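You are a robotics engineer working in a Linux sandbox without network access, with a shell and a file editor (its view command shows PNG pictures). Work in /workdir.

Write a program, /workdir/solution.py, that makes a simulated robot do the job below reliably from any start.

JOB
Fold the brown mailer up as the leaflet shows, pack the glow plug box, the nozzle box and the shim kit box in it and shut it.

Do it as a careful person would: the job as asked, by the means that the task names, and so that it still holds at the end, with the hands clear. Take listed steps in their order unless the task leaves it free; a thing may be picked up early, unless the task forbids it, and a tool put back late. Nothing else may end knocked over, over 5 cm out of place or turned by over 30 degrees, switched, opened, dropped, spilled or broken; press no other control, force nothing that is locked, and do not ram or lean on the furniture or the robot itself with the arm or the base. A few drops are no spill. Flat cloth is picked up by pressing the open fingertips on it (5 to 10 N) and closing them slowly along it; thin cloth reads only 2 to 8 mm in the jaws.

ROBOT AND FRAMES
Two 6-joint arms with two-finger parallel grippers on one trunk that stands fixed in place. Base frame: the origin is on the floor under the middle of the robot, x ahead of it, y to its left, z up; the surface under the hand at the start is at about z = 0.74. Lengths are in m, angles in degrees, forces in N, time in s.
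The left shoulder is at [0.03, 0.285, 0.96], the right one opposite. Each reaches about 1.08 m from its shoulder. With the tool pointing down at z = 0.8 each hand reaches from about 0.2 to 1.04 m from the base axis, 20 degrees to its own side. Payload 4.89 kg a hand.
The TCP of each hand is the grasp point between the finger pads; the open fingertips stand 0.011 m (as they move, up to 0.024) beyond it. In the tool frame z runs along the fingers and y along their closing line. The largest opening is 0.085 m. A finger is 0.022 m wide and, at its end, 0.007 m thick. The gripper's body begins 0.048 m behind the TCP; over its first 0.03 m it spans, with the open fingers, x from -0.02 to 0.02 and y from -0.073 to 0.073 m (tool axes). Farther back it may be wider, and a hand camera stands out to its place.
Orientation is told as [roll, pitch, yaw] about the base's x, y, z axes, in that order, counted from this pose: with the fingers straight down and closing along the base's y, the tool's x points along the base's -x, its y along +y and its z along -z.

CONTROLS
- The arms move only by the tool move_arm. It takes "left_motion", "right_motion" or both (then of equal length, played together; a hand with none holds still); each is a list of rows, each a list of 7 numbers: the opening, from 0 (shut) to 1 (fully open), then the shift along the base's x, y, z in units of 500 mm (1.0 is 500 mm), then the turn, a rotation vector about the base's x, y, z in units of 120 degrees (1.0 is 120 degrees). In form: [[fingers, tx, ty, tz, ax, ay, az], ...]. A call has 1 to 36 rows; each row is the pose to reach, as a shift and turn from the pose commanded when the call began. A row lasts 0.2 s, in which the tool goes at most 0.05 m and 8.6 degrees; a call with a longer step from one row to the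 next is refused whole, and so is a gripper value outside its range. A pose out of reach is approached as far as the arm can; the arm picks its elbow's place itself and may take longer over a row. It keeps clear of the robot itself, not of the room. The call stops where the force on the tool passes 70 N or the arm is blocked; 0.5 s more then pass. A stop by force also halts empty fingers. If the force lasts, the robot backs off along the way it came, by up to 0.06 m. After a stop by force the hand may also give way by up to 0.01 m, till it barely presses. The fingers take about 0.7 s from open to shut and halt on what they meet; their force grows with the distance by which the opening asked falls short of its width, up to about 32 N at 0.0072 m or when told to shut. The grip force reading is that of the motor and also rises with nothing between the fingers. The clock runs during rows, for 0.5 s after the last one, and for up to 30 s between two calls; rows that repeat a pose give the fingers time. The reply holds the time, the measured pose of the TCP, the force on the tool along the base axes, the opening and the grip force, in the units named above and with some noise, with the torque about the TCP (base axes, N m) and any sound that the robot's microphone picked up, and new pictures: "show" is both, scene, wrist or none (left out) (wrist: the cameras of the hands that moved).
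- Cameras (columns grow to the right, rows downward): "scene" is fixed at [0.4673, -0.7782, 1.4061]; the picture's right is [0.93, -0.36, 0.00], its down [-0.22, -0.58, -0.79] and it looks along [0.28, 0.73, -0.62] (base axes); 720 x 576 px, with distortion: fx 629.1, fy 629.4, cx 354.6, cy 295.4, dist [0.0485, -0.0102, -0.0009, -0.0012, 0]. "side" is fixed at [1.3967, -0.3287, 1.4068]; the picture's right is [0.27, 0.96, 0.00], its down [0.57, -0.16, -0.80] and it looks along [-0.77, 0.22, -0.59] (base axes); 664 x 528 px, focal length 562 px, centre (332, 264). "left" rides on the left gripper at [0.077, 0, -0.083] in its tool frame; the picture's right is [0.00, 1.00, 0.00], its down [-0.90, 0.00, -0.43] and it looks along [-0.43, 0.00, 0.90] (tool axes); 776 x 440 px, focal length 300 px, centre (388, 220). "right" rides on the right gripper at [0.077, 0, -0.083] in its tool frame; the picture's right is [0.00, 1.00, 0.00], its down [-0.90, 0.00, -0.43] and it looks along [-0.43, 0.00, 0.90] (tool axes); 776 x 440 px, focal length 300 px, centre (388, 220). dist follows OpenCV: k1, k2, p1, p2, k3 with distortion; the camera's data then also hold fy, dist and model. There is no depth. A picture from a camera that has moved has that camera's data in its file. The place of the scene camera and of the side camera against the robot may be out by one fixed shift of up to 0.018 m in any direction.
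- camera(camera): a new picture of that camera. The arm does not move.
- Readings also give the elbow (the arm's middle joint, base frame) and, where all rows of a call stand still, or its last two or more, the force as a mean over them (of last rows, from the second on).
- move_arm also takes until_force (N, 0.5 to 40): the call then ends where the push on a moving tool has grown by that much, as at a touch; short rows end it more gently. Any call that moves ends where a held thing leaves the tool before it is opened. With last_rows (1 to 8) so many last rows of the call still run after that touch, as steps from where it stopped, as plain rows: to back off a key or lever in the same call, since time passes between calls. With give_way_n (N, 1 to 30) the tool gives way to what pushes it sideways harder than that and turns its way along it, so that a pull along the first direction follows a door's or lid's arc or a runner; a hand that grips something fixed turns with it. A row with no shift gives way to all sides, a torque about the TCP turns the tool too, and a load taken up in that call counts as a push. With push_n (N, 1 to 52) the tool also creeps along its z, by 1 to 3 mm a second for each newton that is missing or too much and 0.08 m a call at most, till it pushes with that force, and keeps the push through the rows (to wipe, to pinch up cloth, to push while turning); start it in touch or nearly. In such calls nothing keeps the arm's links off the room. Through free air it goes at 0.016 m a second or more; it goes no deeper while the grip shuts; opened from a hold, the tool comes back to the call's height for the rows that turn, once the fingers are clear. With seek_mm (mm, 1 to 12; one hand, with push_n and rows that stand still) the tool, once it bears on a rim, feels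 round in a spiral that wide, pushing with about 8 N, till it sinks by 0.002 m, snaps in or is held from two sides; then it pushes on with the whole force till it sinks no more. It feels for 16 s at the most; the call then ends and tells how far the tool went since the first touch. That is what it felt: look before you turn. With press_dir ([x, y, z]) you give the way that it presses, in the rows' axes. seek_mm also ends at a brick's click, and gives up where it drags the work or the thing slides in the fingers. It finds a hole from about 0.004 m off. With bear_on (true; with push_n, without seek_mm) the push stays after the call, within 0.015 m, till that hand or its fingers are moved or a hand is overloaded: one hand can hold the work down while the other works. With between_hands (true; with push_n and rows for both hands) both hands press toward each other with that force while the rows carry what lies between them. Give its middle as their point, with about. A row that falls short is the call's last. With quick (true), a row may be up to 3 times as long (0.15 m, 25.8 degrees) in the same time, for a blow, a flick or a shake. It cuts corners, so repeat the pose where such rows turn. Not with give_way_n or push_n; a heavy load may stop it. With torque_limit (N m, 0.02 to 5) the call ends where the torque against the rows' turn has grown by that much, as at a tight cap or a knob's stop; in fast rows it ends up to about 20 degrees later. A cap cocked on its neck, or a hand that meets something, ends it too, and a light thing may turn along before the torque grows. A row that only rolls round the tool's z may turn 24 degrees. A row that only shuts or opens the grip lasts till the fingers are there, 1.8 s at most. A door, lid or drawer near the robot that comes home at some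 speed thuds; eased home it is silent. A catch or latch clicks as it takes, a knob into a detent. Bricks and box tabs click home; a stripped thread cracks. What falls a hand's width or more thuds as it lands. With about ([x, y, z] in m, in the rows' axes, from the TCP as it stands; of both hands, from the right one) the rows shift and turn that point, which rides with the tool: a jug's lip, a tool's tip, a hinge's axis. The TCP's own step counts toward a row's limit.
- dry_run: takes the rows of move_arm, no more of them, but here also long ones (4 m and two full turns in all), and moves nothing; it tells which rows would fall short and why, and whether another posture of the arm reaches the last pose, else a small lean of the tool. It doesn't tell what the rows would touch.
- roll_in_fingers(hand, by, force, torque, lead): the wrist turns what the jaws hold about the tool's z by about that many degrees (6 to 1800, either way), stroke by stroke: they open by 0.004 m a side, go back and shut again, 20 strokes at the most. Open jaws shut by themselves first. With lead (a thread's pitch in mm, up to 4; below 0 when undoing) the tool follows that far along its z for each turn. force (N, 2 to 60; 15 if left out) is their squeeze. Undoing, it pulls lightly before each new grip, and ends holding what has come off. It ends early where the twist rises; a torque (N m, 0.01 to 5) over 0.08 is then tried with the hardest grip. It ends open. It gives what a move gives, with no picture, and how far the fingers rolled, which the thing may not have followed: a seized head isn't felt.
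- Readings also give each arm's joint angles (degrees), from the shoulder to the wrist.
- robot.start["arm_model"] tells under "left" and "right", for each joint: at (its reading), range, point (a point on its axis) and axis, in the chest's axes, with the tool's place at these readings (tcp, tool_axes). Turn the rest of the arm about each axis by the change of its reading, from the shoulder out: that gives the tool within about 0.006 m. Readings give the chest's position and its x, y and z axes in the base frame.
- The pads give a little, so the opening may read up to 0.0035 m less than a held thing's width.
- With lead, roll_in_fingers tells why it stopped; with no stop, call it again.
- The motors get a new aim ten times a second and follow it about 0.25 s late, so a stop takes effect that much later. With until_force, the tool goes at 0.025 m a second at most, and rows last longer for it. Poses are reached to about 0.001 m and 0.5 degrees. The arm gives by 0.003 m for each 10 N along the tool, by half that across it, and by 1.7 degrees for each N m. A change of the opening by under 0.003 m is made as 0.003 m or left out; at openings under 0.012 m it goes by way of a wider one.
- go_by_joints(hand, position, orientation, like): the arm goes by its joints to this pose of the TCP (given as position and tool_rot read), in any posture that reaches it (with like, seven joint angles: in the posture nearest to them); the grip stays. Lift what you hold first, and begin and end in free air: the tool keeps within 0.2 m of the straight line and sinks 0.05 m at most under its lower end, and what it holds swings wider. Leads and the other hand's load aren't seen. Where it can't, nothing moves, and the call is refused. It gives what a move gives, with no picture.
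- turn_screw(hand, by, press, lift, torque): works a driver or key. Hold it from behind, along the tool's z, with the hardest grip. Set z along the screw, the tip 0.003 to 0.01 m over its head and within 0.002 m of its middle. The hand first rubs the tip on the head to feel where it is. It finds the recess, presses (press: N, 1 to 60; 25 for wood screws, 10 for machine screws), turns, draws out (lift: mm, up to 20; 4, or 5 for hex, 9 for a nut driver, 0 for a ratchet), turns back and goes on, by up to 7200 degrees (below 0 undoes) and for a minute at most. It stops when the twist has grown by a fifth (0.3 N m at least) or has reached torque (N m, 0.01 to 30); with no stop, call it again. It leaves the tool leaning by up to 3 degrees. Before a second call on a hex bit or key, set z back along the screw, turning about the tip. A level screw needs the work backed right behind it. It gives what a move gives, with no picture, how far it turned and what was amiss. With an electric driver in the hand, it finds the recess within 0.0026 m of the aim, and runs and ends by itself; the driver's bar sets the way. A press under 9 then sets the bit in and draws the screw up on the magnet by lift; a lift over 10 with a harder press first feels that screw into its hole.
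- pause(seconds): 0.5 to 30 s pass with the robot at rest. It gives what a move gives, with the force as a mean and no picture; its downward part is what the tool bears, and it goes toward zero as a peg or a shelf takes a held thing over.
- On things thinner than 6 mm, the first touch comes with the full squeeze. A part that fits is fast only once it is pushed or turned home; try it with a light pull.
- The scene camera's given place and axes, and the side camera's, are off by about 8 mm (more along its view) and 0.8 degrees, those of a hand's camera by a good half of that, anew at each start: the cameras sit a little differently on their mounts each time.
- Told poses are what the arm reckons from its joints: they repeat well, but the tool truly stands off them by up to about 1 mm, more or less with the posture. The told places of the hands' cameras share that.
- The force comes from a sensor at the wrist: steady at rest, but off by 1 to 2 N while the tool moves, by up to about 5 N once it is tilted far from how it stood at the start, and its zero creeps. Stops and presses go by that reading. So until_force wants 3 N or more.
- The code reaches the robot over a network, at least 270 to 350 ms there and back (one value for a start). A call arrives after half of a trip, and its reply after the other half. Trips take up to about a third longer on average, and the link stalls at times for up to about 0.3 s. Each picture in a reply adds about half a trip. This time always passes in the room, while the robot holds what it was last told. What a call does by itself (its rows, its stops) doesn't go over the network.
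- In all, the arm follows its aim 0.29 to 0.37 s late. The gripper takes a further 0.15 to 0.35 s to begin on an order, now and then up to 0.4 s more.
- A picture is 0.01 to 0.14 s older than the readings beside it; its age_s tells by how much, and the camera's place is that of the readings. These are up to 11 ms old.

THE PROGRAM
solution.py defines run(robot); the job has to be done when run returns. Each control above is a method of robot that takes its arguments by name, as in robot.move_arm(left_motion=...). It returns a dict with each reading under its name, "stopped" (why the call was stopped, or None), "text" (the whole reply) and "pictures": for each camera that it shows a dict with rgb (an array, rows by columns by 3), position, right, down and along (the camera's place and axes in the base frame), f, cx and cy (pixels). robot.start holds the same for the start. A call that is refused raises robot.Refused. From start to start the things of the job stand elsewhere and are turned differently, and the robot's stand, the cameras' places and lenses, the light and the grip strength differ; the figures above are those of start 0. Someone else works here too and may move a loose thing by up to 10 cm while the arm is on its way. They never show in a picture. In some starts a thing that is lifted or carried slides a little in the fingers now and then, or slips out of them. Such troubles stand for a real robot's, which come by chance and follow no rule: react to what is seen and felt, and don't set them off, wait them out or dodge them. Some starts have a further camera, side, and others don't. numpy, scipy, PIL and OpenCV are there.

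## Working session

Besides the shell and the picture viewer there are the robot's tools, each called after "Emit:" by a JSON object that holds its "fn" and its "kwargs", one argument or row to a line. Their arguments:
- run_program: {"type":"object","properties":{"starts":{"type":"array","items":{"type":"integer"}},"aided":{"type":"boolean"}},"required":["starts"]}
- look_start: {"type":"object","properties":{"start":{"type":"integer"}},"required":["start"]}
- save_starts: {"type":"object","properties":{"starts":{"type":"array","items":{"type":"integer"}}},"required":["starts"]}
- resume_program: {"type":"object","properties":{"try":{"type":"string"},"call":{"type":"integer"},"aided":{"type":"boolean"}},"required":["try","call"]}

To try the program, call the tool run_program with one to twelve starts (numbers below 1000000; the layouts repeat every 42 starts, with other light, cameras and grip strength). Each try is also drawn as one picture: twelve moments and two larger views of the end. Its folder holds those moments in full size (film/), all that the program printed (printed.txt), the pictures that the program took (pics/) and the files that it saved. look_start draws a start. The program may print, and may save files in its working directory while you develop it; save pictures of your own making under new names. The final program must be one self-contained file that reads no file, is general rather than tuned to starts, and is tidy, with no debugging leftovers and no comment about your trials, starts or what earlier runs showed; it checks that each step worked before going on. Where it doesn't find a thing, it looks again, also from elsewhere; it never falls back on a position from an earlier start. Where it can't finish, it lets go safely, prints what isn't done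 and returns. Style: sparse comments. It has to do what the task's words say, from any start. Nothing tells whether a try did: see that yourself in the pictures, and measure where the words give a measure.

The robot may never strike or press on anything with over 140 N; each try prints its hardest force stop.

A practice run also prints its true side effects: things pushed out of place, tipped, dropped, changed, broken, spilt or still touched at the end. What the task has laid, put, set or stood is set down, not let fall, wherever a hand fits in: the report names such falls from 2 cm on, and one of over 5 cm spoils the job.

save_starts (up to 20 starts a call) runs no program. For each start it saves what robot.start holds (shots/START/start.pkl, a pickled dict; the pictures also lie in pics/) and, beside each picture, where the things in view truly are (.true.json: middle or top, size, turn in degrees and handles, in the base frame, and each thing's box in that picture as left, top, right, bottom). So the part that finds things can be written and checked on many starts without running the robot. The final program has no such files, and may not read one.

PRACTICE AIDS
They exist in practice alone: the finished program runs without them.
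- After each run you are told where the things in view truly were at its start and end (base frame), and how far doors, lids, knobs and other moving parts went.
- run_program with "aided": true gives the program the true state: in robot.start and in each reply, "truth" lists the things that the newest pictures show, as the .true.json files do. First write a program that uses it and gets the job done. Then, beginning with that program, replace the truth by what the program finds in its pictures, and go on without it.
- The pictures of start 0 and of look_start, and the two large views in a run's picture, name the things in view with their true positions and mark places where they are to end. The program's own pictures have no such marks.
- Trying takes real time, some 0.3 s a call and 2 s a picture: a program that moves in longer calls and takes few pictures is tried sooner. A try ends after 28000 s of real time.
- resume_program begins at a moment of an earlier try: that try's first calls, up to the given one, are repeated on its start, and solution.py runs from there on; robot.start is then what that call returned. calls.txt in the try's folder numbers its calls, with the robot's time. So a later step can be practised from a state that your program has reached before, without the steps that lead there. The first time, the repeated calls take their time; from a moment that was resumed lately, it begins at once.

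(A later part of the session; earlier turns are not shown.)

```bash
cd /workdir; ls runs | tail -12; wc -l src/*.py; for s in 5 23 7; do echo "== $s"; cat runs/034_start$s/log.txt | cut -c1-220 | tail -40; done
```

```text
030_start2
031_start2
032_start2
033_start2
034_start13
034_start20
034_start23
034_start25
034_start34
034_start41
034_start5
034_start7
   96 src/dbg.py
  354 src/fold.py
  104 src/job.py
   90 src/model.py
  147 src/motion.py
   89 src/plan.py
   10 src/r1.py
   38 src/r2.py
   10 src/res.py
  938 total
== 5
outer t=400 L[-62.6 -55.8  34.1] F[ 1.2  0.6 13.9] w2.7 R[ 92.7 -12.6 143.3] F[ 0.1 -0.1 -0.9] w0.0
     || 
open t=417 L[-62.8 -56.   33.9] F[ 0.8  0.8 16.1] w2.7 R[ 95.  -18.3  92.2] F[-0.3 -0.8 -0.2] w30.0
     || F=90 lid=1 Lfe=88 Lbe=88 Lout=1 Rfe=90 Rbe=90 Rout=90 Rtop=76 Rin=103 | M [0.614, 0.12, 0.741] -91 t0
   EVENT None t=423 R[612.2  26.9 815.4] F[ 3.8 -0.6 26.9] w0.0 heard: click, click
seated t=423 L[-62.8 -56.   33.7] F[-1.4  2.8 14.6] w2.7 R[93.1 -0.8 75.4] F[ 0.6  3.8 26.9] w0.0 heard: click, click
     || F=90 lid=1 Lfe=88 Lbe=88 Lout=1 Rfe=90 Rbe=90 Rout=90 Rtop=94 Rin=86 | M [0.614, 0.12, 0.741] -91 t0
SEE right side t=427 || F=90 B=88 lid=1 Lfe=88 Lbe=88 Lout=1 Ltop=1 Rfe=90 Rin=86 | M [0.614, 0.12, 0.742] -91 t0
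   settle right [-0.1 -1.7 -0.7]
   settle left [0.6 0.6 0.9]
outer t=463 L[-92.2 -13.  143.4] F[-0.3  2.   1. ] w0.0 R[ 63.7 -57.   35.8] F[-0.7 -1.3 16.2] w2.7
     || 
   EVENT stopped in row 11 (left hand): the held thing left the tool; the commanded pose is now the measured one t=475 L[601.8 214.7 756. ] F[0.6 1.1 0.7] w10.1 STOP:row 11 (left hand): the held thing left the tool; the 
open t=481 L[-95.5 -18.   92.7] F[ 0.6  0.3 -0.1] w30.0 R[ 63.5 -56.8  35.4] F[-1.7  1.4 12.2] w2.7
     || F=90 Lfe=90 Lbe=90 Lout=90 Ltop=81 Lin=98 Rfe=90 Rout=90 Rtop=94 Rin=86 | M [0.613, 0.12, 0.742] -91 t0
seated t=487 L[-94.4  -0.7  75.4] F[ 1.6  0.2 30. ] w0.0 R[ 63.5 -56.9  35.3] F[-0.6  0.8 15.6] w2.7
     || F=90 Lfe=90 Lbe=90 Lout=90 Ltop=95 Lin=86 Rfe=90 Rout=90 Rtop=94 Rin=86 | M [0.613, 0.12, 0.741] -91 t0
SEE left side t=495 || lid=1 flap=1 Lfe=90 Lout=90 Ltop=94 Rfe=90 Rout=90 Rtop=94 Rin=86 | M [0.613, 0.12, 0.741] -91 t0
SEE over nozzle box t=505 || F=90 B=89 lid=1 flap=1 Lfe=90 Lbe=90 Lout=90 Ltop=94 Lin=86 | M [0.613, 0.12, 0.741] -91 t0
nozzle box grip 10 t=511 R[623.4  70.3   1.2] F[-0.4 -1.   0.8] w47.6
     || 
   MOVED nozzle box [ 672. -505.  740.] [0.615, 0.121, 0.846] 179.0 0
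SEE held nozzle box t=519 || F=90 B=89 lid=1 flap=1 Lout=90 Ltop=94 Lin=86 Rtop=94 Rin=86 | M [0.613, 0.12, 0.741] -91 t0
down t=522 R[-0.8  4.6  4.4] F[ 0.1 -0.3  2.1] w47.6
     || 
SEE packed nozzle box t=530 || lid=1 flap=1 Lfe=90 Lout=90 Ltop=94 Rfe=90 Rout=90 Rtop=94 Rin=86 | M [0.613, 0.12, 0.741] -91 t0
SEE over shim kit box t=539 || F=90 B=89 lid=1 flap=1 Lfe=90 Lbe=90 Lout=90 Ltop=94 Lin=86 | M [0.613, 0.12, 0.741] -91 t0
shim kit box grip 9 t=545 R[408.4 131.3   1.6] F[ 0.1 -0.3  0.2] w49.5
     || 
   MOVED shim kit box [ 737. -291.  740.] [0.617, 0.121, 0.845] -1.0 0
SEE held shim kit box t=552 || F=90 B=89 lid=1 flap=1 Lout=90 Ltop=94 Lin=86 Rtop=94 Rin=86 | M [0.613, 0.12, 0.741] -91 t0
down t=555 R[-0.4  4.8 21.5] F[ 0.  -0.5  0.1] w49.5
     || 
SEE packed shim kit box t=563 || lid=1 flap=1 Lfe=90 Lout=90 Ltop=94 Rfe=90 Rout=90 Rtop=94 Rin=86 | M [0.613, 0.12, 0.741] -91 t0
SEE over glow plug box t=572 || F=90 lid=1 flap=1 Lbe=90 Rfe=90 Rbe=90 Rout=90 Rtop=94 Rin=86 | M [0.613, 0.12, 0.741] -91 t0
   settle left [0.1 0.1 0.7]
glow plug box grip 11 t=579 L[-320.9  153.     2.7] F[0.2 0.4 0.5] w45.6
     || 
   EVENT stopped in row 5 (left hand): the held thing left the tool; the commanded pose is now the measured one t=582 L[695.6 409.8 779.7] F[0.2 0.2 0. ] w42.5 STOP:row 5 (left hand): the held thing left the tool; the co
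TROUBLE stopped in row 5 (left hand): the held thing left the tool; the commanded pose is now the measured one
== 23
   settle right [ 0.2 -0.3  1.4]
nozzle box grip 13 t=507 R[610.3  62.8   1.3] F[0.3 0.5 0.2] w47.6
     || 
   MOVED nozzle box [ 697. -500.  740.] [0.628, 0.109, 0.847] 1.0 0
SEE held nozzle box t=515 || F=87 B=82 lid=1 flap=1 Lfe=88 Lbe=86 Lin=62 Rfe=89 Rbe=87 Rin=66 Rwing=1 | M [0.624, 0.109, 0.741] -89 t0
down t=519 R[-0.3  4.6  4.4] F[ 0.5  0.4 -0.5] w47.6
     || 
SEE packed nozzle box t=526 || lid=1 flap=1 Lfe=88 Ltop=41 Lin=62 Rfe=89 Rout=48 Rtop=38 Rin=66 Rwing=1 | M [0.624, 0.109, 0.741] -89 t0
SEE over shim kit box t=536 || F=87 B=82 lid=1 flap=1 Lfe=88 Lbe=86 Lout=49 Ltop=41 Lin=62 | M [0.624, 0.109, 0.741] -89 t0
shim kit box grip 11 t=542 R[436.1 139.7   2.4] F[0.3 1.2 1.3] w49.6
     || 
   MOVED shim kit box [ 771. -325.  740.] [0.628, 0.109, 0.845] -179.0 0
SEE held shim kit box t=549 || F=87 B=82 lid=1 flap=1 Lfe=88 Lbe=86 Lin=62 Rfe=89 Rbe=87 Rin=66 Rwing=1 | M [0.624, 0.109, 0.741] -89 t0
down t=552 R[ 0.1  4.1 22.5] F[-0.1  0.2  1.4] w49.6
     || 
SEE packed shim kit box t=560 || lid=1 flap=1 Lfe=88 Ltop=41 Lin=62 Rfe=89 Rout=49 Rtop=38 Rin=66 Rwing=1 | M [0.624, 0.109, 0.741] -89 t0
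SEE over glow plug box t=569 || Lbe=86 Lout=49 Ltop=41 Lin=62 Rfe=89 Rbe=87 Rout=49 Rtop=38 Rin=66 Rwing=1 | M [0.624, 0.109, 0.741] -89 t0
   settle left [-0.1  0.6  0.1]
glow plug box grip 13 t=577 L[-329.4  130.3    2.3] F[-0.1  0.  -0.3] w45.6
     || 
   MOVED glow plug box [749. 440. 740.] [0.614, 0.109, 0.846] 91.0 0
SEE held glow plug box t=584 || F=87 B=82 lid=1 flap=1 Lfe=88 Lbe=86 Lin=62 Rfe=89 Rbe=87 Rin=66 Rwing=1 | M [0.624, 0.109, 0.741] -89 t0
down t=588 L[ 0.  -9.8 38.3] F[-0.2 -0.3 -0.5] w45.6
     || 
SEE packed glow plug box t=595 || lid=1 flap=1 Lfe=88 Lout=51 Ltop=41 Lin=62 Rfe=89 Rtop=38 Rin=66 Rwing=1 | M [0.624, 0.109, 0.741] -89 t0
left wing bent t=622 L[-44.7  41.6 126.6] F[-1.3 -1.2  0.2] w0.0
     || F=90 lid=1 Lbe=86 Ltop=41 Lin=62 Lwing=131 Rfe=89 Rbe=87 Rout=49 Rtop=38 Rin=66 | M [0.623, 0.11, 0.741] -89 t0
right wing bent t=659 R[ 44.4  42.3 126.1] F[ 0.9 -1.3  1.3] w0.0
     || F=90 Lfe=88 Lbe=86 Lout=51 Ltop=41 Lin=62 Rbe=87 Rtop=38 Rin=66 Rwing=-2 | M [0.623, 0.11, 0.741] -89 t0
SEE wings t=672 || flap=1 Lfe=88 Lout=51 Ltop=41 Lin=62 Lwing=72 Rfe=89 Rout=49 Rtop=38 Rin=66 Rwing=-2 | M [0.623, 0.11, 0.741] -89 t0
flap bent t=699 L[  0.2  66.4 181.4] F[-0.3 -1.1  1.2] w0.0 R[ 93.  -47.   78.9] F[ 0.3  0.2 21.3] w0.0
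     || F=87 B=65 flap=1 Lwing=72 Rfe=89 Rbe=90 Rout=49 Rtop=41 Rin=75 Rwing=-2 | M [0.623, 0.11, 0.741] -89 t0
SEE flap t=706 || F=87 B=65 Lfe=88 Lin=62 Rfe=89 Rbe=92 Rout=49 Rtop=42 Rin=75 Rwing=-2 | M [0.623, 0.11, 0.741] -89 t0
66 t=723 L[  0.2 -24.1  94.2] F[-0.3  0.1  0.6] w42.3 R[ 92.7 -47.   77.3] F[ 0.3  0.2 21.7] w0.0
     || F=87 B=65 lid=-2 Lfe=88 Lbe=86 Lin=62 Rfe=89 Rbe=99 Rout=49 Rtop=43 Rin=75 | M [0.623, 0.11, 0.741] -89 t0
79 t=727 L[  0.4 -37.7  83.3] F[-0.5 -0.3  0.2] w54.5 R[ 92.9 -46.9  77.1] F[ 0.4  0.2 20.9] w0.0
     || F=87 B=65 Lfe=88 Lbe=86 Lout=51 Lin=62 Rfe=89 Rbe=101 Rout=48 Rtop=43 Rin=75 | M [0.623, 0.11, 0.741] -89 t0
pressed t=733 L[  0.3 -46.5  45.9] F[-1.7  2.3 13.3] w55.5 R[123.2 -60.4 101.8] F[-1.2 -2.1  0.7] w0.0
     || 
SEE shut t=738 || lid=-2 flap=-1 Lfe=88 Lout=51 Ltop=41 Lin=62 Lwing=72 Rfe=89 Rtop=38 Rin=66 Rwing=-2 | M [0.621, 0.109, 0.741] -90 t0
== 7
     || 
SEE packed nozzle box t=521 || lid=1 flap=1 Lfe=88 Ltop=42 Lin=65 Rfe=89 Rout=49 Rtop=39 Rin=65 Rwing=1 | M [0.619, 0.117, 0.741] -89 t0
SEE over shim kit box t=530 || F=87 B=82 lid=1 flap=1 Lfe=88 Lbe=86 Lout=44 Ltop=42 Lin=65 | M [0.619, 0.117, 0.741] -89 t0
   settle right [ 0.7 -0.1  0.9]
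shim kit box grip 10 t=538 R[435.1 138.    1.8] F[0.  0.6 1. ] w49.6
     || 
   MOVED shim kit box [ 765. -316.  740.] [0.623, 0.117, 0.846] 1.0 0
SEE held shim kit box t=544 || F=87 B=82 lid=1 flap=1 Lfe=88 Lbe=86 Lin=65 Rfe=89 Rbe=86 Rin=65 | M [0.619, 0.117, 0.741] -89 t0
down t=548 R[ 0.2  3.6 21.9] F[0.3 0.4 1.7] w49.6
     || 
SEE packed shim kit box t=556 || lid=1 flap=1 Lfe=88 Ltop=42 Lin=65 Rfe=89 Rout=50 Rtop=39 Rin=65 Rwing=1 | M [0.619, 0.117, 0.741] -89 t0
SEE over glow plug box t=566 || Lbe=86 Lout=44 Ltop=42 Lin=65 Rfe=89 Rbe=86 Rout=50 Rtop=39 Rin=65 Rwing=1 | M [0.619, 0.117, 0.741] -89 t0
glow plug box grip 12 t=572 L[-321.   156.3    3.1] F[-0.1 -0.3  0.3] w45.6
     || 
   MOVED glow plug box [770. 440. 740.] [0.609, 0.117, 0.845] -89.0 0
SEE held glow plug box t=579 || F=87 B=82 lid=1 flap=1 Lfe=88 Lbe=86 Lin=65 Rfe=89 Rbe=86 Rin=65 | M [0.619, 0.117, 0.741] -89 t0
down t=583 L[-0.8 -9.3 39.2] F[-0.2  0.3  0.3] w45.6
     || 
SEE packed glow plug box t=590 || lid=1 flap=1 Lfe=88 Ltop=42 Lin=65 Rfe=89 Rout=50 Rtop=39 Rin=65 Rwing=1 | M [0.619, 0.117, 0.741] -89 t0
   settle left [-0.3  0.4  0.7]
left wing bent t=619 L[-44.4  41.8 125.8] F[ 0.6 -1.4 -0.5] w0.0
     || F=88 lid=-1 Lbe=86 Ltop=42 Lin=65 Lwing=128 Rfe=89 Rbe=86 Rout=50 Rtop=39 Rin=65 | M [0.621, 0.114, 0.741] -91 t0
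right wing bent t=656 R[ 44.6  41.8 124.9] F[ 2.2 -0.   1.4] w0.0
     || F=90 lid=1 Lfe=88 Lbe=86 Lout=48 Lin=66 Rfe=89 Rbe=86 Rtop=38 Rin=64 Rwing=10 | M [0.625, 0.129, 0.741] -79 t0
   MOVED nozzle box [623. 117. 740.] [0.629, 0.13, 0.751] -169.0 0
   MOVED shim kit box [623. 117. 740.] [0.631, 0.129, 0.768] 9.0 0
   MOVED glow plug box [610. 117. 740.] [0.62, 0.128, 0.784] -82.0 0
SEE wings t=670 || lid=1 flap=1 Lfe=88 Lbe=86 Ltop=42 Lin=66 Lwing=72 Rfe=89 Rtop=38 Rin=64 Rwing=10 | M [0.625, 0.129, 0.741] -79 t0
   settle left [-1.2 -0.3 -2.7]
flap bent t=698 L[ -0.8  66.8 180.3] F[-0.2 -0.7 -0.9] w0.0 R[ 92.8 -47.4  77.7] F[ 1.7  3.7 20.8] w0.0
     || F=87 B=78 flap=1 Lwing=68 Rfe=89 Rbe=95 Rout=49 Rtop=43 Rin=74 Rwing=10 | M [0.625, 0.129, 0.741] -79 t0
SEE flap t=705 || F=87 B=79 Lfe=88 Lwing=67 Rfe=89 Rbe=100 Rout=49 Rtop=44 Rin=74 Rwing=10 | M [0.625, 0.129, 0.741] -79 t0
66 t=724 L[ -0.4 -26.8  98.6] F[ -3.3 -11.5  12. ] w74.4 R[ 93.1 -47.8  76.3] F[ 3.5  5.6 20.2] w0.0
     || F=87 lid=66 flap=23 Lfe=88 Lwing=17 Rfe=88 Rbe=104 Rout=48 Rtop=45 Rin=74 Rwing=10 | M [0.625, 0.129, 0.741] -80 t0
79 t=726 L[ -0.2 -38.7  94.6] F[ -5.8 -10.3  25.1] w84.4 R[ 93.3 -48.1  76.4] F[ 2.9  5.5 21.9] w0.0
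     || F=87 lid=73 flap=-6 Lfe=88 Lwing=14 Rfe=88 Rbe=104 Rout=48 Rtop=45 Rin=74 Rwing=10 | M [0.626, 0.129, 0.741] -80 t0
pressed t=734 L[  0.9 -36.8  95.7] F[-0.4 -2.7 21. ] w78.0 R[121.8 -60.9 100.3] F[ 1.  -0.1  0.3] w0.0
     || 
   EVENT stopped in row 6 (left hand): the held thing left the tool; the commanded pose is now the measured one t=736 L[587.9 122.  877.6] F[ 1.   0.  -0.4] w52.8 STOP:row 6 (left hand): the held thing left the tool; the
SEE shut t=741 || lid=46 flap=-11 Lfe=88 Ltop=43 Lin=77 Lwing=22 Rfe=88 Rout=47 Rtop=41 Rin=74 Rwing=10 | M [0.629, 0.129, 0.741] -79 t0
```

```bash
cd /workdir; cat src/motion.py src/model.py src/plan.py
```

```text
import re

import numpy as np
import cv2
from scipy.spatial.transform import Rotation as Rot

DOWN = np.diag([-1.0, 1.0, -1.0])
HANDS = ('left', 'right')
OTHER = {'left': 'right', 'right': 'left'}
TIP = 0.024


class Trouble(Exception):
    pass


def unit(v):
    v = np.asarray(v, float)
    return v / np.linalg.norm(v)


def rotvec(v):
    return Rot.from_rotvec(v).as_matrix()


def turn(axis, degrees):
    return rotvec(unit(axis) * np.radians(degrees))


def rpy(roll=0.0, pitch=0.0, yaw=0.0):
    return Rot.from_euler('xyz', [roll, pitch, yaw], degrees=True).as_matrix() @ DOWN


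def angles_of(R):
    return Rot.from_matrix(R @ DOWN).as_euler('xyz', degrees=True)


class Pose:
    """Place of the shut fingertips, the tool's axes and the opening (0 to 1)."""

    def __init__(self, tip, R, grip=0.0):
        self.tip, self.R, self.grip = np.array(tip, float), np.array(R, float), float(grip)

    @property
    def tcp(self):
        return self.tip - TIP * self.R[:, 2]

    def but(self, tip=None, R=None, grip=None, shift=(0, 0, 0), z=None):
        p = (self.tip if tip is None else np.array(tip, float)) + shift
        if z is not None:
            p[2] = z
        return Pose(p, self.R if R is None else R, self.grip if grip is None else grip)

    def toward(self, other, s):
        w = Rot.from_matrix(other.R @ self.R.T).as_rotvec()
        return Pose(self.tip + s * (other.tip - self.tip), rotvec(s * w) @ self.R,
                    self.grip + s * (other.grip - self.grip))

    def row_to(self, other):
        return [float(np.clip(other.grip, 0, 1)), *((other.tcp - self.tcp) / 0.5).tolist(),
                *(Rot.from_matrix(other.R @ self.R.T).as_rotvec(degrees=True) / 120).tolist()]

    def rows_to(self, other, step, spin):
        d = max(np.linalg.norm(other.tcp - self.tcp), np.linalg.norm(other.tip - self.tip))
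        a = np.degrees(Rot.from_matrix(other.R @ self.R.T).magnitude())
        return max(1, int(np.ceil(max(d / step, a / spin) - 1e-6)))


class Arms:
    def __init__(self, robot):
        self.robot = robot
        self.last = robot.start
        self.aim = {}
        self.clicks = 0
        for h in HANDS:
            self.aim[h] = self.measured(h)
            if self.aim[h].grip < 0.03:
                self.aim[h].grip = 0.0

    def measured(self, hand):
        R = rpy(*self.last[hand + '_tool_rot'])
        grip = np.clip(self.last[hand + '_width'] / 0.085, 0, 1)
        return Pose(np.array(self.last[hand + '_position']) + TIP * R[:, 2], R, grip)

    def force(self, hand):
        return np.array(self.last[hand + '_contact_force'], float)

    def resync(self, hand, press_dir=None):
        """After a stop or a push the aim is where the tool stands plus what the arm gives under its load."""
        m, f = self.measured(hand), self.force(hand)
        z = m.R[:, 2]
        give = 0.00015 * (f + (f @ z) * z)
        if press_dir is not None and abs(press_dir[2]) > 0.9:
            give = -0.0005 * f[2] * np.array(press_dir)
        self.aim[hand] = m.but(shift=-give, grip=self.aim[hand].grip)

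    def move(self, left=None, right=None, step=0.04, spin=8.0, hold=0, carrying=False, **options):
        """Each hand gets a pose or a list of them; the lists are played in step. Tells whether a touch ended the move."""
        ways = {h: (w if isinstance(w, list) else [w]) for h, w in zip(HANDS, (left, right)) if w is not None}
        rows, at = [], {h: self.aim[h] for h in ways}
        for i in range(max(len(w) for w in ways.values())):
            to = {h: w[min(i, len(w) - 1)] for h, w in ways.items()}
            n = max(at[h].rows_to(to[h], step, spin) for h in ways)
            rows += [{h: at[h].toward(to[h], (k + 1) / n) for h in ways} for k in range(n)]
            at = to
        rows += [at] * hold
        while rows:
            played, rows = rows[:36], rows[36:]
            stop = self.play(played, options if not rows else {**options, 'show': 'none'})
            if stop and 'left the tool' in stop and not carrying:
                # Card that snaps away between the fingers ends the call, too.
                row = re.search(r'row (\d+)', stop)
                rows = played[min(int(row[1]) if row else 36, len(played) - 1):] + rows
                return self.move(**{h: [r[h] for r in rows] for h in ways}, step=step, spin=spin, **options)
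            if stop and 'until_force' in options and 'limit' not in stop:
                return True
            if stop:
                raise Trouble(stop)
        return False

    def play(self, rows, options):
        motion = {h + '_motion': [self.aim[h].row_to(r[h]) for r in rows] for h in rows[0]}
        self.last = self.robot.move_arm(**motion, **options)
        self.clicks += str(self.last.get('heard', '')).count('click')
        stop = self.last['stopped']
        for h, pose in rows[-1].items():
            self.aim[h] = pose
            short = np.linalg.norm(self.measured(h).tip - pose.tip) > 0.02 + 0.001 * np.linalg.norm(self.force(h))
            if short and not stop and 'push_n' not in options:
                stop = f'the {h} hand fell short of its aim'
        if stop or 'push_n' in options:
            for h in rows[0]:
                self.resync(h, options.get('press_dir'))
        if stop or self.last.get('heard'):  # DBG
            rep(self, '   EVENT %s' % stop, list(rows[0]))  # DBG
        return stop

    def settle(self, *hands):
        """In free air: takes out what the tool stands off its aim."""
        for _ in range(2):
            goals = {h: self.aim[h] for h in hands if self.measured(h).rows_to(self.aim[h], 0.0012, 0.8) > 1}
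            if not goals:
                break
            for h in goals:
                log('   settle', h, (self.measured(h).tip - goals[h].tip) * 1000)  # DBG
                self.aim[h] = self.measured(h).but(grip=goals[h].grip)
            self.move(**goals, hold=1)


# The mailer's own frame, in mm: u to the right, v from the front wall to the lid, z up from the table.
CARD = 2.8
SIDES = {'left': -1, 'right': 1}


def mirrored(half):
    return half + [(-u, v) for u, v in half[::-1]]


def make_panels():
    """name: (parent, a point on the crease, the way from the crease to the free edge, outline when flat)"""
    panels = {
        'floor': (None, (0, 0), (1, 0), mirrored([(98.3, -56.5), (98.3, 56.5)])),
        'front': ('floor', (0, -56.5), (0, -1), mirrored([(4, -119.5), (9, -123), (11, -129.5), (95, -129.5), (95, -56.5)])),
        'back': ('floor', (0, 56.5), (0, 1), mirrored([(95, 56.5), (95, 129.6)])),
        'lid': ('back', (0, 129.6), (0, 1), mirrored([(87.6, 129.6), (87.6, 239.2)])),
        'flap': ('lid', (0, 239.2), (0, 1), mirrored([(83, 239.2), (83, 286), (81, 294), (77, 300), (71, 304), (63, 305.5)])),
    }
    ear = [(95, 59.5), (145, 59.5), (148, 62.5), (148, 111.5), (124, 124.5), (95, 127.3)]
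    wing = [(87.6, 131.5), (100, 134), (115, 141), (130, 153), (142, 167), (151, 179), (151, 210), (87.6, 232)]
    for side, s in SIDES.items():
        for name, parent, crease, outline in (
                ('front ear', 'front', 95, [(u, -v) for u, v in ear]),
                ('back ear', 'back', 95, ear),
                ('wing', 'lid', 87.4, wing),
                ('outer', 'floor', 98.3, [(98.3, -56.5), (110, -57.8), (171.3, -57.8), (171.3, 57.8), (110, 57.8), (98.3, 56.5)]),
                ('top', side + ' outer', 171.3, [(171.3, -54), (178.1, -54), (178.1, 54), (171.3, 54)]),
                ('inner', side + ' top', 178.1, [(178.1, -54), (250, -51), (250, 51), (178.1, 54)])):
            panels[side + ' ' + name] = (parent, (s * crease, 0), (s, 0), [(s * u, v) for u, v in outline])
    return panels


PANELS = make_panels()
UP = np.array([0.0, 0.0, 1.0])


def panel_frame(name, angles):
    """Turn Q and shift t that take a point of the flat panel to its folded place."""
    parent, crease, way, _ = PANELS[name]
    if parent is None:
        return np.eye(3), np.zeros(3)
    Qp, tp = panel_frame(parent, angles)
    Q = turn(np.cross([*way, 0], UP), angles.get(name, 0.0))
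    c = np.array([*crease, CARD / 2])
    return Qp @ Q, Qp @ (c - Q @ c) + tp


def on_panel(name, angles, u, v, z=CARD / 2):
    Q, t = panel_frame(name, angles)
    return Q @ [u, v, z] + t


def tool(spin=0.0, lean=(0.0, 0.0)):
    """Tool axes in the mailer's frame: spun about the vertical, then its top leant toward (u, v) by so many degrees."""
    R = rpy(0, 0, 90 + spin)
    return rotvec(np.radians(np.cross(UP, [*lean, 0]))) @ R


FINGERS = np.array([(x * a, y * b, -h) for a in (-1, 0, 1) for b in (-1, 0, 1) for x, y, hs in
                    ((11, 5.5, np.arange(0, 38)), (7.5, 12.5, np.arange(7, 42))) for h in hs])


def shortening(width):
    """How far the fingertips draw back as the jaws open to this width."""
    return np.interp(width, [26, 51, 68, 85], [0, 3.2, 6.3, 11.5])


def behind(name, angles, u, v, R, gap=0.0):
    """Place of the shut fingertips under (u, v) of a panel when the fingers just touch its outside."""
    Q, t = panel_frame(name, angles)
    points = FINGERS @ R.T @ Q + [u, v, 0]
    outline = np.array(PANELS[name][3])
    under = np.all((points[:, :2] >= outline.min(0)) & (points[:, :2] <= outline.max(0)), axis=1)
    return Q @ [u, v, -points[under, 2].max() - gap] + t


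class Place:
    def __init__(self, x, y, yaw, z=0.74):
        self.o, self.yaw, self.R = np.array([x, y, z], float), float(yaw), turn(UP, yaw)

    def at(self, p):
        return self.o + np.asarray(p, float) @ self.R.T / 1000

    def local(self, p):
        return (np.asarray(p) - self.o) @ self.R * 1000

    def pose(self, p, R, grip=0.0):
        return Pose(self.at(p), self.R @ R, grip)


HOME = Place(0.625, 0.12, -90)
HUB = (0, 55, 0)
GOODS = {'nozzle box': (85, 48, 17), 'shim kit box': (75, 50, 16), 'glow plug box': (125, 46, 16)}


def wrap(a, period=360):
    return (a + period / 2) % period - period / 2


def rectangle(u0, u1, v0, v1):
    return [(u0, v0, 0), (u1, v0, 0), (u1, v1, 0), (u0, v1, 0)]


def footprint(name, place, room=0):
    L, W, _ = GOODS[name]
    return place.at(rectangle(-L / 2, L / 2, -W / 2 - room, W / 2 + room))


def drag_way(place, turning=1.0, moving=1.0):
    """Places on the blank's way home: sideways, away from the leaflet, then ahead, then round."""
    def about(hub, yaw):
        return Place(*(hub - Place(0, 0, yaw).at(HUB))[:2], yaw)

    start = place.at(HUB)
    goal, by = start + moving * (HOME.at(HUB) - start), turning * wrap(HOME.yaw - place.yaw)
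    corner = np.array([min(start[0], goal[0]), goal[1], goal[2]])
    way = [about(p, place.yaw) for a, b in ((start, corner), (corner, goal))
           for p in np.linspace(a, b, 2 + int(np.linalg.norm(b - a) / 0.012))[1:]]
    return [place] + way + [about(goal, place.yaw + a) for a in np.linspace(0, by, 2 + int(abs(by) / 3))[1:]]


def viewpoint(place, target, heading, tilt, distance):
    """The pose in which the hand's camera has the target in clear view, looking toward the heading (0 is along v)."""
    Q = turn(UP, heading)
    R = Q @ tool(0, (0, 13 - tilt))
    eye = target - distance * Q @ turn([1, 0, 0], tilt) @ -UP
    return place.pose(eye + R @ [-77, 0, 107], R, 1.0)


class Table:
    """A plan view in which places are marked as taken."""
    CELL, CORNER = 0.004, np.array([0.0, -1.0])

    def __init__(self):
        self.free = np.ones((500, 400), np.uint8)

    def cells(self, points):
        return np.round((np.asarray(points)[..., :2] - self.CORNER) / self.CELL).astype(np.int32)

    def take(self, outline):
        cv2.fillPoly(self.free, [self.cells(outline)], 0)

    def take_blank(self, place):
        for *_, outline in PANELS.values():
            self.take(place.at([(u, v, 0) for u, v in outline]))

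    def room(self, outlines):
        """The gap between each outline and what is taken."""
        gaps = cv2.distanceTransform(self.free, cv2.DIST_L2, 5) * self.CELL
        a = np.asarray(outlines)
        b, s = np.roll(a, 1, axis=-2), np.linspace(0, 1, 10)[:, None, None, None]
        c = self.cells(a + s * (b - a))
        return gaps[c[..., 1].clip(0, 499), c[..., 0].clip(0, 399)].min(axis=(0, 2))


def needed_ground(place):
    table = Table()
    for p in drag_way(place):
        table.take_blank(p)
    for zone in ((-335, 335, -65, 35), (-225, 225, -200, 170), (-290, 0, 235, 320)):
        table.take(HOME.at(rectangle(*zone)))
    return table


def parking_place(name, place, goods):
    table = needed_ground(place)
    table.take([(0.80, -0.07), (1.3, -0.07), (1.3, -0.8), (0.80, -0.8)])
    for other, p in goods.items():
        if other != name:
            table.take(footprint(other, p, 25))
    left = goods[name].o[1] > 0
    spots = [Place(x, y, yaw) for x in np.arange(0.57, 0.905, 0.01) for yaw in (0, 90)
             for y in (np.arange(0.2, 0.445, 0.01) if left else np.arange(-0.40, -0.15, 0.01))]
    room = np.minimum(table.room([footprint(name, p) for p in spots]), table.room([footprint(name, p, 20) for p in spots]) + 0.012)
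    far = np.array([np.linalg.norm(p.o - goods[name].o) for p in spots])
    best = np.argmax(np.minimum(room, 0.028) - 0.02 * far)
    return spots[best], room[best]
```

```bash
cd /workdir; cat src/fold.py
```

```text
class Folder:
    def __init__(self, arms, place):
        self.arms, self.place, self.angles = arms, place, {}

    def go(self, **options):
        return self.arms.move(**options)

    def at(self, p, R, grip=0.0):
        return self.place.pose(p, R, grip)

    def way(self, d):
        return self.place.R @ np.asarray(d, float)

    def note(self, tag, hands=HANDS, cams=('scene',)):  # DBG
        return peek(self.arms, tag, self.place, hands, cams)  # DBG

    def pictures(self, ways):
        self.go(**ways, hold=2, show='wrist')
        return [snapshot(self.arms, h) for h in ways]

    def see(self, tag, views):
        truth_see(self, tag, views)

    def look(self, tag, hands):
        self.see(tag, self.pictures({h: viewpoint(self.place, (0, 20, 60), 53 * SIDES[h], 43, 370) for h in hands}))

    def lift(self, hand, z=0.87):
        self.go(**{hand: self.arms.aim[hand].but(z=z)})

    def hold_front(self, hand, *where):
        self.stand_by(hand)
        grip = self.pinch(hand, *where)
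        self.press(hand, 15)
        return grip

    def hold_rim(self):
        pose = self.at((93, -47, 83), tool(0, (30, 0)))
        self.fly('right', [pose.but(shift=(0, -0.02, 0.03))])
        self.go(right=pose, step=0.008)
        self.press('right', 22)

    def over(self, hand, pose, z):
        """The way to a pose by the height z."""
        now = self.arms.aim[hand]
        return [now.but(z=max(z, now.tip[2])), pose.but(z=max(z, pose.tip[2])), pose]

    def press(self, hand, force, pull=0.22):
        self.go(**{hand: [self.arms.aim[hand]] * 8}, push_n=force, bear_on=True, press_dir=[-pull, 0, -1])

    def hold_down(self, hand, p, R, force, pull=0.22):
        pose = self.at((*p, 8), R)
        self.fly(hand, self.over(hand, pose.but(shift=(0, 0, 0.02)), 0.86))
        self.go(**{hand: pose}, step=0.008)
        self.press(hand, force, pull)

    def pry_front(self):
        A = self.arms
        start = self.at((35, -144, -1), tool())
        self.fly('right', self.over('right', start.but(shift=(0, 0, 0.015)), 0.78))
        self.go(right=start, step=0.005)
        self.go(right=[A.aim['right']] * 8, push_n=14, press_dir=self.way([0, 1, -0.1]).tolist())
        rep(A, 'preload', frame=self.place)  # DBG
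        start = A.aim['right']
        arc = np.radians(np.arange(2, 47, 2))
        self.go(right=[start.but(shift=self.way([0, 0.069 * (1 - np.cos(a)), 0.071 * np.sin(a)])) for a in arc], hold=1)
        rep(A, 'pried', frame=self.place)  # DBG
        return np.linalg.norm(A.force('right')) > 2.5

    def fold_front(self):
        A = self.arms
        self.go(right=self.at((35, -145, 120), tool()))
        self.hold_down('left', (-25, 28), tool(0, (-12, 15)), 40, 0.4)
        for attempt in range(6):
            held = self.pry_front()
            self.go(right=A.aim['right'].but(shift=self.way([0, -0.04, 0.004])))
            if held:
                break

        def push(a):
            R = tool(0, (np.interp(a, [20, 90], [0, 12]), -np.interp(a, [20, 90, 135], [42, 15, 10])))
            return self.at(behind('front', {'front': a}, 45, -56.5 - np.interp(a, [20, 50, 100, 135], [66, 56, 56, 60]), R), R)

        under = self.at((45, -128, 9), tool(0, (0, -42)))
        self.fly('right', under.but(shift=self.way([0, -0.035, 0.016])))
        self.go(right=[under.but(shift=self.way([0, -0.025, 0])), under], step=0.01)
        self.go(right=[push(a) for a in np.arange(28, 144, 5)], step=0.01)
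        self.crease('right', push, 155)
        self.go(right=[push(a) for a in np.arange(140, 60, -10)], step=0.02)

    def crease(self, hand, push, angle):
        """Presses on till the fingers truly stand at the angle, though the arm gives."""
        goal = push(angle).tip
        along = unit(push(angle + 1).tip - goal)
        pose = push(angle)
        for _ in range(5):
            self.go(**{hand: pose}, step=0.004, hold=2)
            rep(self.arms, 'crease', [hand], frame=self.place)  # DBG
            short = (goal - self.arms.measured(hand).tip) @ along
            if short < 0.001 or np.linalg.norm(self.arms.force(hand)) > 42:
                break
            pose = pose.but(shift=min(1.3 * short, 0.005) * along)
        self.note('creased', cams=())  # DBG

    def pinch(self, hand, u=42, lean=0, z=37):
        s = SIDES[hand]
        pose = self.at((u * s, -56.5, z), tool(90 * s, (lean * s, 0)), 0.55)
        self.fly(hand, self.over(hand, pose.but(shift=self.way([0, -0.006, 0.05])), 0.86))
        self.go(**{hand: pose.but(shift=self.way([0, -0.006, 0]))}, step=0.02)
        self.go(**{hand: [pose.but(grip=0.3), pose.but(grip=0.15), pose.but(grip=0)]}, hold=3)
        return self.arms.aim[hand]

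    def let_go(self, hand):
        pose = self.arms.aim[hand].but(grip=0.5)
        self.go(**{hand: [pose] * 4 + [pose.but(shift=-0.06 * pose.R[:, 2])]}, step=0.02)

    def turned(self, pose, point, axis, degrees):
        Q, c = turn(self.way(axis), degrees), self.place.at(point)
        return Pose(c + Q @ (pose.tip - c), Q @ pose.R, pose.grip)

    def fold_back(self):
        A = self.arms

        def push(a):
            R = tool(90, (-np.interp(a, [0, 60], [60, 50]), np.interp(a, [0, 90], [0, 10])))
            return self.at(behind('flap', {'back': a}, -66, 276, R), R)

        under = self.at((-68, 276, 13), tool(90, (-62, 0)))
        outside = under.but(shift=self.way([-0.05, 0, 0.01]))
        self.fly('left', self.over('left', outside.but(shift=(0, 0, 0.02)), 0.88))
        self.go(left=outside, step=0.01)
        grip = self.pinch('right')
        self.go(right=self.turned(grip, (253, 0, 0), (0, 1, 0), 10), step=0.008)
        self.go(left=under, step=0.015)
        self.go(right=grip, step=0.008)
        self.let_go('right')
        self.hold_down('right', (30, -12), tool(0, (10, -15)), 25)
        self.go(left=[push(a) for a in range(15, 96, 5)], step=0.02)
        self.go(left=[push(a) for a in range(90, 34, -5)], step=0.02)
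        self.hold_down('right', (172, 20), tool(90, (28, 0)), 30)

        def press(a, r=58):
            R = tool(90, (-np.interp(r, [58, 200], [22, 45]), np.interp(a, [120, 150], [15, 5])))
            return self.at(behind('back' if r < 70 else 'lid' if r < 175 else 'flap', {'back': a}, -np.interp(r, [58, 200], [35, 62]), 56.5 + r, R), R)

        self.go(left=[push(a) for a in range(40, 121, 5)], step=0.02)
        self.go(left=[press(122, r) for r in (200, 165, 130, 95, 58)], step=0.015)
        self.go(left=[press(a) for a in (127, 133, 139, 145)], step=0.01)
        self.crease('left', press, 155)
        self.go(left=[press(a) for a in (140, 130, 122)], step=0.01)
        self.go(left=[press(122, r) for r in (95, 130, 165, 200)], step=0.02)
        self.go(left=[push(a) for a in range(120, 64, -5)], step=0.02)

    def swing_in(self, name, v, lean, swings, most):
        """Bends an ear or a wing far in with a finger from the side, so that it springs back to square."""
        side = name.split()[0]
        s, k = SIDES[side], np.sign(v)

        def push(a):
            R = turn(UP, s * k * np.interp(a, [-40, 0, 60, 160], swings)) @ tool(0, (lean * s, 0))
            return self.at(behind(name, {'front': 90, 'back': 87, name: a}, s * 134, v, R), R)

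        first = -42 if 'front' in name else -30
        start = push(first)
        clear = start.but(shift=self.way([s * 0.06, 0, 0.03]))
        self.fly(side, [self.at((s * 215, 0, 110), tool(0, (35 * s, 0))), clear])
        self.go(**{side: start})
        self.go(**{side: [push(a) for a in [*range(first + 10, most - 4, 10), most]]}, step=0.01, hold=4)
        self.note(name + ' bent', [side])  # DBG
        self.go(**{side: [push(a) for a in range(150, 69, -10)]}, step=0.015)
        self.go(**{side: self.arms.aim[side].but(shift=self.way([s * 0.07, 0, 0.04]))})

    def fold_ears(self, side):
        self.swing_in(side + ' back ear', 74.5, 54, [42, 25, 0, -30], 168)
        self.swing_in(side + ' front ear', -74.5, 45, [55, 28, 0, -5], 163)

    def fold_wing(self, side):
        self.swing_in(side + ' wing', 180, 45, [30, 22, 0, -35], 168)

    def right_back(self, hand):
        s = SIDES[hand]

        def push(a):
            R = tool(0, (12 * s, 0))
            return self.at(behind('flap', {'back': a}, 45 * s, 282, R), R)

        start = push(66)
        self.go(**{hand: self.over(hand, start, 1.03)})
        self.go(**{hand: [push(a) for a in (75, 85, 92, 98)]}, step=0.015, hold=1)
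        self.go(**{hand: [push(80), push(80).but(z=1.03)]})

    def raise_side(self, side, grip, pivot):
        s, holder = SIDES[side], OTHER[side]

        def push(a, top=0.0, w=0.0, lean=40.0, r=240):
            R = tool(0, (s * lean, -8))
            tip = behind(side + ' inner', {side + ' outer': a, side + ' top': top}, s * r, -12, R)
            return self.at(tip + s * w / 2 * R[:, 1] * np.sign(R[0, 1]) + shortening(w) * R[:, 2], R, w / 85)

        under = self.at((s * 234, -15, 8), tool(0, (s * 40, -8)))
        outside = under.but(shift=self.way([s * 0.04, 0, 0.006]))
        self.fly(side, [outside.but(shift=(0, 0, 0.04))])
        self.go(**{side: outside}, step=0.02)
        self.go(**{holder: self.turned(grip, (-s * pivot, 0, 0), (0, 1, 0), -s * np.degrees(46 / (253 + pivot)))}, step=0.008)
        self.go(**{side: under}, step=0.01)
        self.go(**{holder: grip}, step=0.008)
        self.press(holder, 15)
        self.go(**{side: [push(a, 0, 0, np.interp(a, [50, 90], [40, 25])) for a in range(15, 96, 5)]}, step=0.015)
        self.note('outer', cams=())  # DBG
        self.go(**{side: [push(90, t, 64 * t / 90, 25 * (1 - t / 90), np.interp(t, [0, 90], [240, 224])) for t in range(15, 91, 15)]}, step=0.01)

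    def roll_side(self, side):
        s = SIDES[side]
        R = tool(0, (0, -8))

        def jaws(w, z, outer=101):
            return self.at(np.array([s * (outer - w / 2), -12, z]) + shortening(w) * R[:, 2], R, w / 85)

        def straddle(a):
            u, _, z = on_panel(side + ' inner', {side + ' outer': 90, side + ' top': 90, side + ' inner': a}, s * 224, 0, 0)
            outer = np.interp(a, [15, 40], [110, 101])
            return jaws(outer - s * u, z, outer)

        self.go(**{side: [straddle(a) for a in (5, 10, 20, 30, 40, 50, 60)] + [jaws(31, 30), jaws(30, 16)]}, step=0.005, hold=1)
        self.go(**{side: [jaws(w, 16, 100) for w in (26, 26, 22, 22, 18, 18, 14, 14, 10, 10)]}, hold=1)
        self.go(**{side: jaws(10, 16, 100).but(grip=0)}, hold=3)
        self.go(**{side: [jaws(10, 16, 100).but(grip=0.35)] * 4 + [self.at((s * 95, -18, 92), R, 0.35)]}, step=0.02)
        self.note('open')  # DBG
        self.fly(side, [self.at((s * 94.5, 0, 90), tool())], hold=3)
        self.go(**{side: self.at((s * 94.5, 0, 80), tool())}, step=0.005)
        self.press(side, 28)
        self.note('seated')  # DBG
        self.go(**{side: self.at((s * 110, -20, 120), tool())})

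    def fly(self, hand, way, **options):
        self.go(**{hand: way}, **options)
        self.arms.settle(hand)

    def stand_by(self, hand):
        self.go(**{hand: self.over(hand, self.at((230 * SIDES[hand], -70, 150), tool()), 0.87)})

    def drag(self, way):
        Q = turn(UP, -90 - wrap(way[-1].yaw - way[0].yaw) / 2 - way[0].yaw)

        def fingers(p, hand, z):
            return p.pose(HUB + Q @ [120 * SIDES[hand], 0, z], Q @ tool(0, (8 * SIDES[hand], 0)))

        self.go(**{h: fingers(way[0], h, 90) for h in HANDS})
        self.go(**{h: fingers(way[0], h, 20) for h in HANDS}, step=0.025)
        self.go(**{h: [fingers(way[0], h, z) for z in (8, -4)] for h in HANDS}, step=0.006, hold=1)
        try:
            self.go(**{h: [fingers(p, h, -4) for p in way] for h in HANDS}, hold=1)
        except Trouble as trouble:
            print('Dragging:', trouble)
            self.note('drag stop')  # DBG
        self.go(**{h: [self.arms.aim[h].but(z=z) for z in (0.75, 0.8)] for h in HANDS})

    def grasp(self, name, hand, R, like):
        W = GOODS[name][1]
        for _ in range(4):
            where = self.goods[name]
            pose = where.pose((0, 0, 2), self.hold_for(where, R, like), (W + 24) / 85)
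            self.see('over ' + name, self.pictures({hand: self.over(hand, pose.but(z=0.81), 0.85)}))
            if np.linalg.norm(self.goods[name].o - where.o) < 0.015:
                break
        where = self.goods[name]
        R = self.hold_for(where, R, pose.R)
        pose = where.pose((0, 0, 2), R, (W + 24) / 85)
        self.fly(hand, pose.but(z=0.78))
        self.go(**{hand: pose}, step=0.015)
        self.go(**{hand: [pose.but(grip=(W + 4) / 85)] * 3 + [pose.but(grip=(W - 4) / 85)] * 4})
        self.note(name + ' grip %.0f' % self.arms.last[hand + '_finger_force'], [hand], ())  # DBG
        self.go(**{hand: self.arms.aim[hand].but(z=0.775)}, step=0.015, carrying=True)
        return R

    def set_down(self, hand, pose, z):
        pose = pose.but(grip=self.arms.aim[hand].grip)
        self.go(**{hand: pose.but(shift=(0, 0, 0.01))}, step=0.02)
        self.go(**{hand: pose}, step=0.004, hold=1)
        self.note('down', [hand], ())  # DBG
        loose = pose.but(grip=pose.grip + 13 / 85)
        self.go(**{hand: [loose] * 4 + [loose.but(z=z)]}, step=0.02)

    def hold_for(self, where, R, like):
        """The tool's axes R in a box's frame, or those turned by half a turn, whichever come nearer to like."""
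        return max((R, turn(UP, 180) @ R), key=lambda R: np.trace(where.R @ R @ like.T))

    def park(self, name, spot):
        hand = 'left' if self.goods[name].o[1] > 0 else 'right'
        R = self.grasp(name, hand, tool(-90), rpy())
        held = self.arms.aim[hand]
        goal = spot.pose((0, 0, 2), self.hold_for(spot, R, (rpy() + held.R) / 2), held.grip)
        self.go(**{hand: goal.but(z=0.775)}, step=0.03, carrying=True)
        self.set_down(hand, goal, 0.83)
        self.goods[name] = spot

    def pack(self, name, level):
        hand = 'left' if self.goods[name].o[1] > 0 else 'right'
        long_box = GOODS[name][0] > 100
        inside = tool(90 * SIDES[hand]) if long_box else tool(0, (0, -8))
        self.grasp(name, hand, inside if long_box else turn(UP, -90) @ inside, rpy() + self.place.R @ inside)
        grip = self.arms.aim[hand].grip
        goal = self.at((0, -10 if long_box else 4, level + 2), inside, grip)
        s = SIDES[hand]
        way = [self.at(p, inside, grip) for p in ((s * 245, -30, 45), (s * 190, -30, 100), (s * 40, -30, 100))]
        self.go(**{hand: way + [goal.but(z=0.84)]}, step=0.03, carrying=True, hold=2, show='wrist')
        self.see('held ' + name, [snapshot(self.arms, hand)])
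        self.set_down(hand, goal, 0.85)
        self.go(**{hand: self.at((s * 30, -40, 115), inside, grip + 0.15)})

    def crease_flap(self):
        def hold(f, grip=0.0, out=0):
            lid = -np.interp(f, [0, 100], [0, 22])
            R = tool(-90, (0, -(f + lid - 2)))
            return self.at(on_panel('flap', {'back': 88, 'lid': lid, 'flap': f}, 0, 277 + out), R, grip)

        self.fly('left', self.over('left', hold(0, 0.6, 45), 1.02))
        self.go(left=[hold(0, 0.6), hold(0, 0.3), hold(0, 0.15), hold(0)], step=0.02, hold=3)
        self.go(left=[hold(f) for f in range(5, 106, 5)], hold=2)
        self.note('flap bent')  # DBG
        self.go(left=[hold(f) for f in range(100, 59, -10)] + [hold(60, 0.6)] * 4 + [hold(60, 0.6, 50)], step=0.02)

    def shut(self):
        def between(rear, front):
            line, w = unit(rear - front), np.linalg.norm(rear - front)
            R = tool(-90, (0, -np.degrees(np.arctan2(line[2], line[1]))))
            return self.at((rear + front) / 2 + shortening(w) * R[:, 2], R, w / 85)

        def on_lid(lid, v):
            return on_panel('lid', {'back': 89, 'lid': lid}, 0, v, 0)

        def on_flap(lid, flap, v):
            return on_panel('flap', {'back': 89, 'lid': lid, 'flap': flap}, 0, v, 0)

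        def jaws(lid, flap):
            return between(on_lid(lid, np.interp(flap, [55, 114], [222, 201])), on_flap(lid, flap, np.interp(flap, [55, 114], [280, 284])))

        front = on_flap(-3, 36, 277)
        start = between(front + [0, 48, -27], front)
        self.fly('left', self.over('left', start.but(shift=-0.04 * start.R[:, 2]), 1.0))
        self.go(left=start, step=0.01)
        self.go(left=[between(on_lid(-6, 218), on_flap(-6, 76, 282)), jaws(0, 86)], step=0.005, hold=2)
        self.go(left=[jaws(np.interp(f, [86, 114], [0, 25]), f) for f in (92, 98, 104, 109, 114)], step=0.005, hold=2)
        self.go(left=[jaws(a, 114) for a in range(30, 51, 5)], step=0.008)
        self.go(left=[between(on_lid(a, 201), on_flap(a, 114, v)) for a, v in ((54, 284), (58, 283), (62, 280), (66, 275))], step=0.005)
        self.note('66')  # DBG
        self.go(left=[between(on_lid(a, 201), np.array([0, v, z])) for a, v, z in ((70, -54, 85), (75, -60, 85), (79, -65, 83))], step=0.005)
        self.note('79')  # DBG
        self.go(right=self.arms.aim['right'].but(shift=self.way([0.03, -0.01, 0.035])))
        self.go(left=[between(on_lid(a, 201), np.array([0, v, z])) for a, v, z in ((84, -68, 80), (90, -69, 77))], step=0.005, hold=1)
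        self.press('left', 15)
        self.note('pressed', cams=())  # DBG
        self.go(left=self.arms.aim['left'].but(shift=(0, 0, 0.07)), step=0.01)
```

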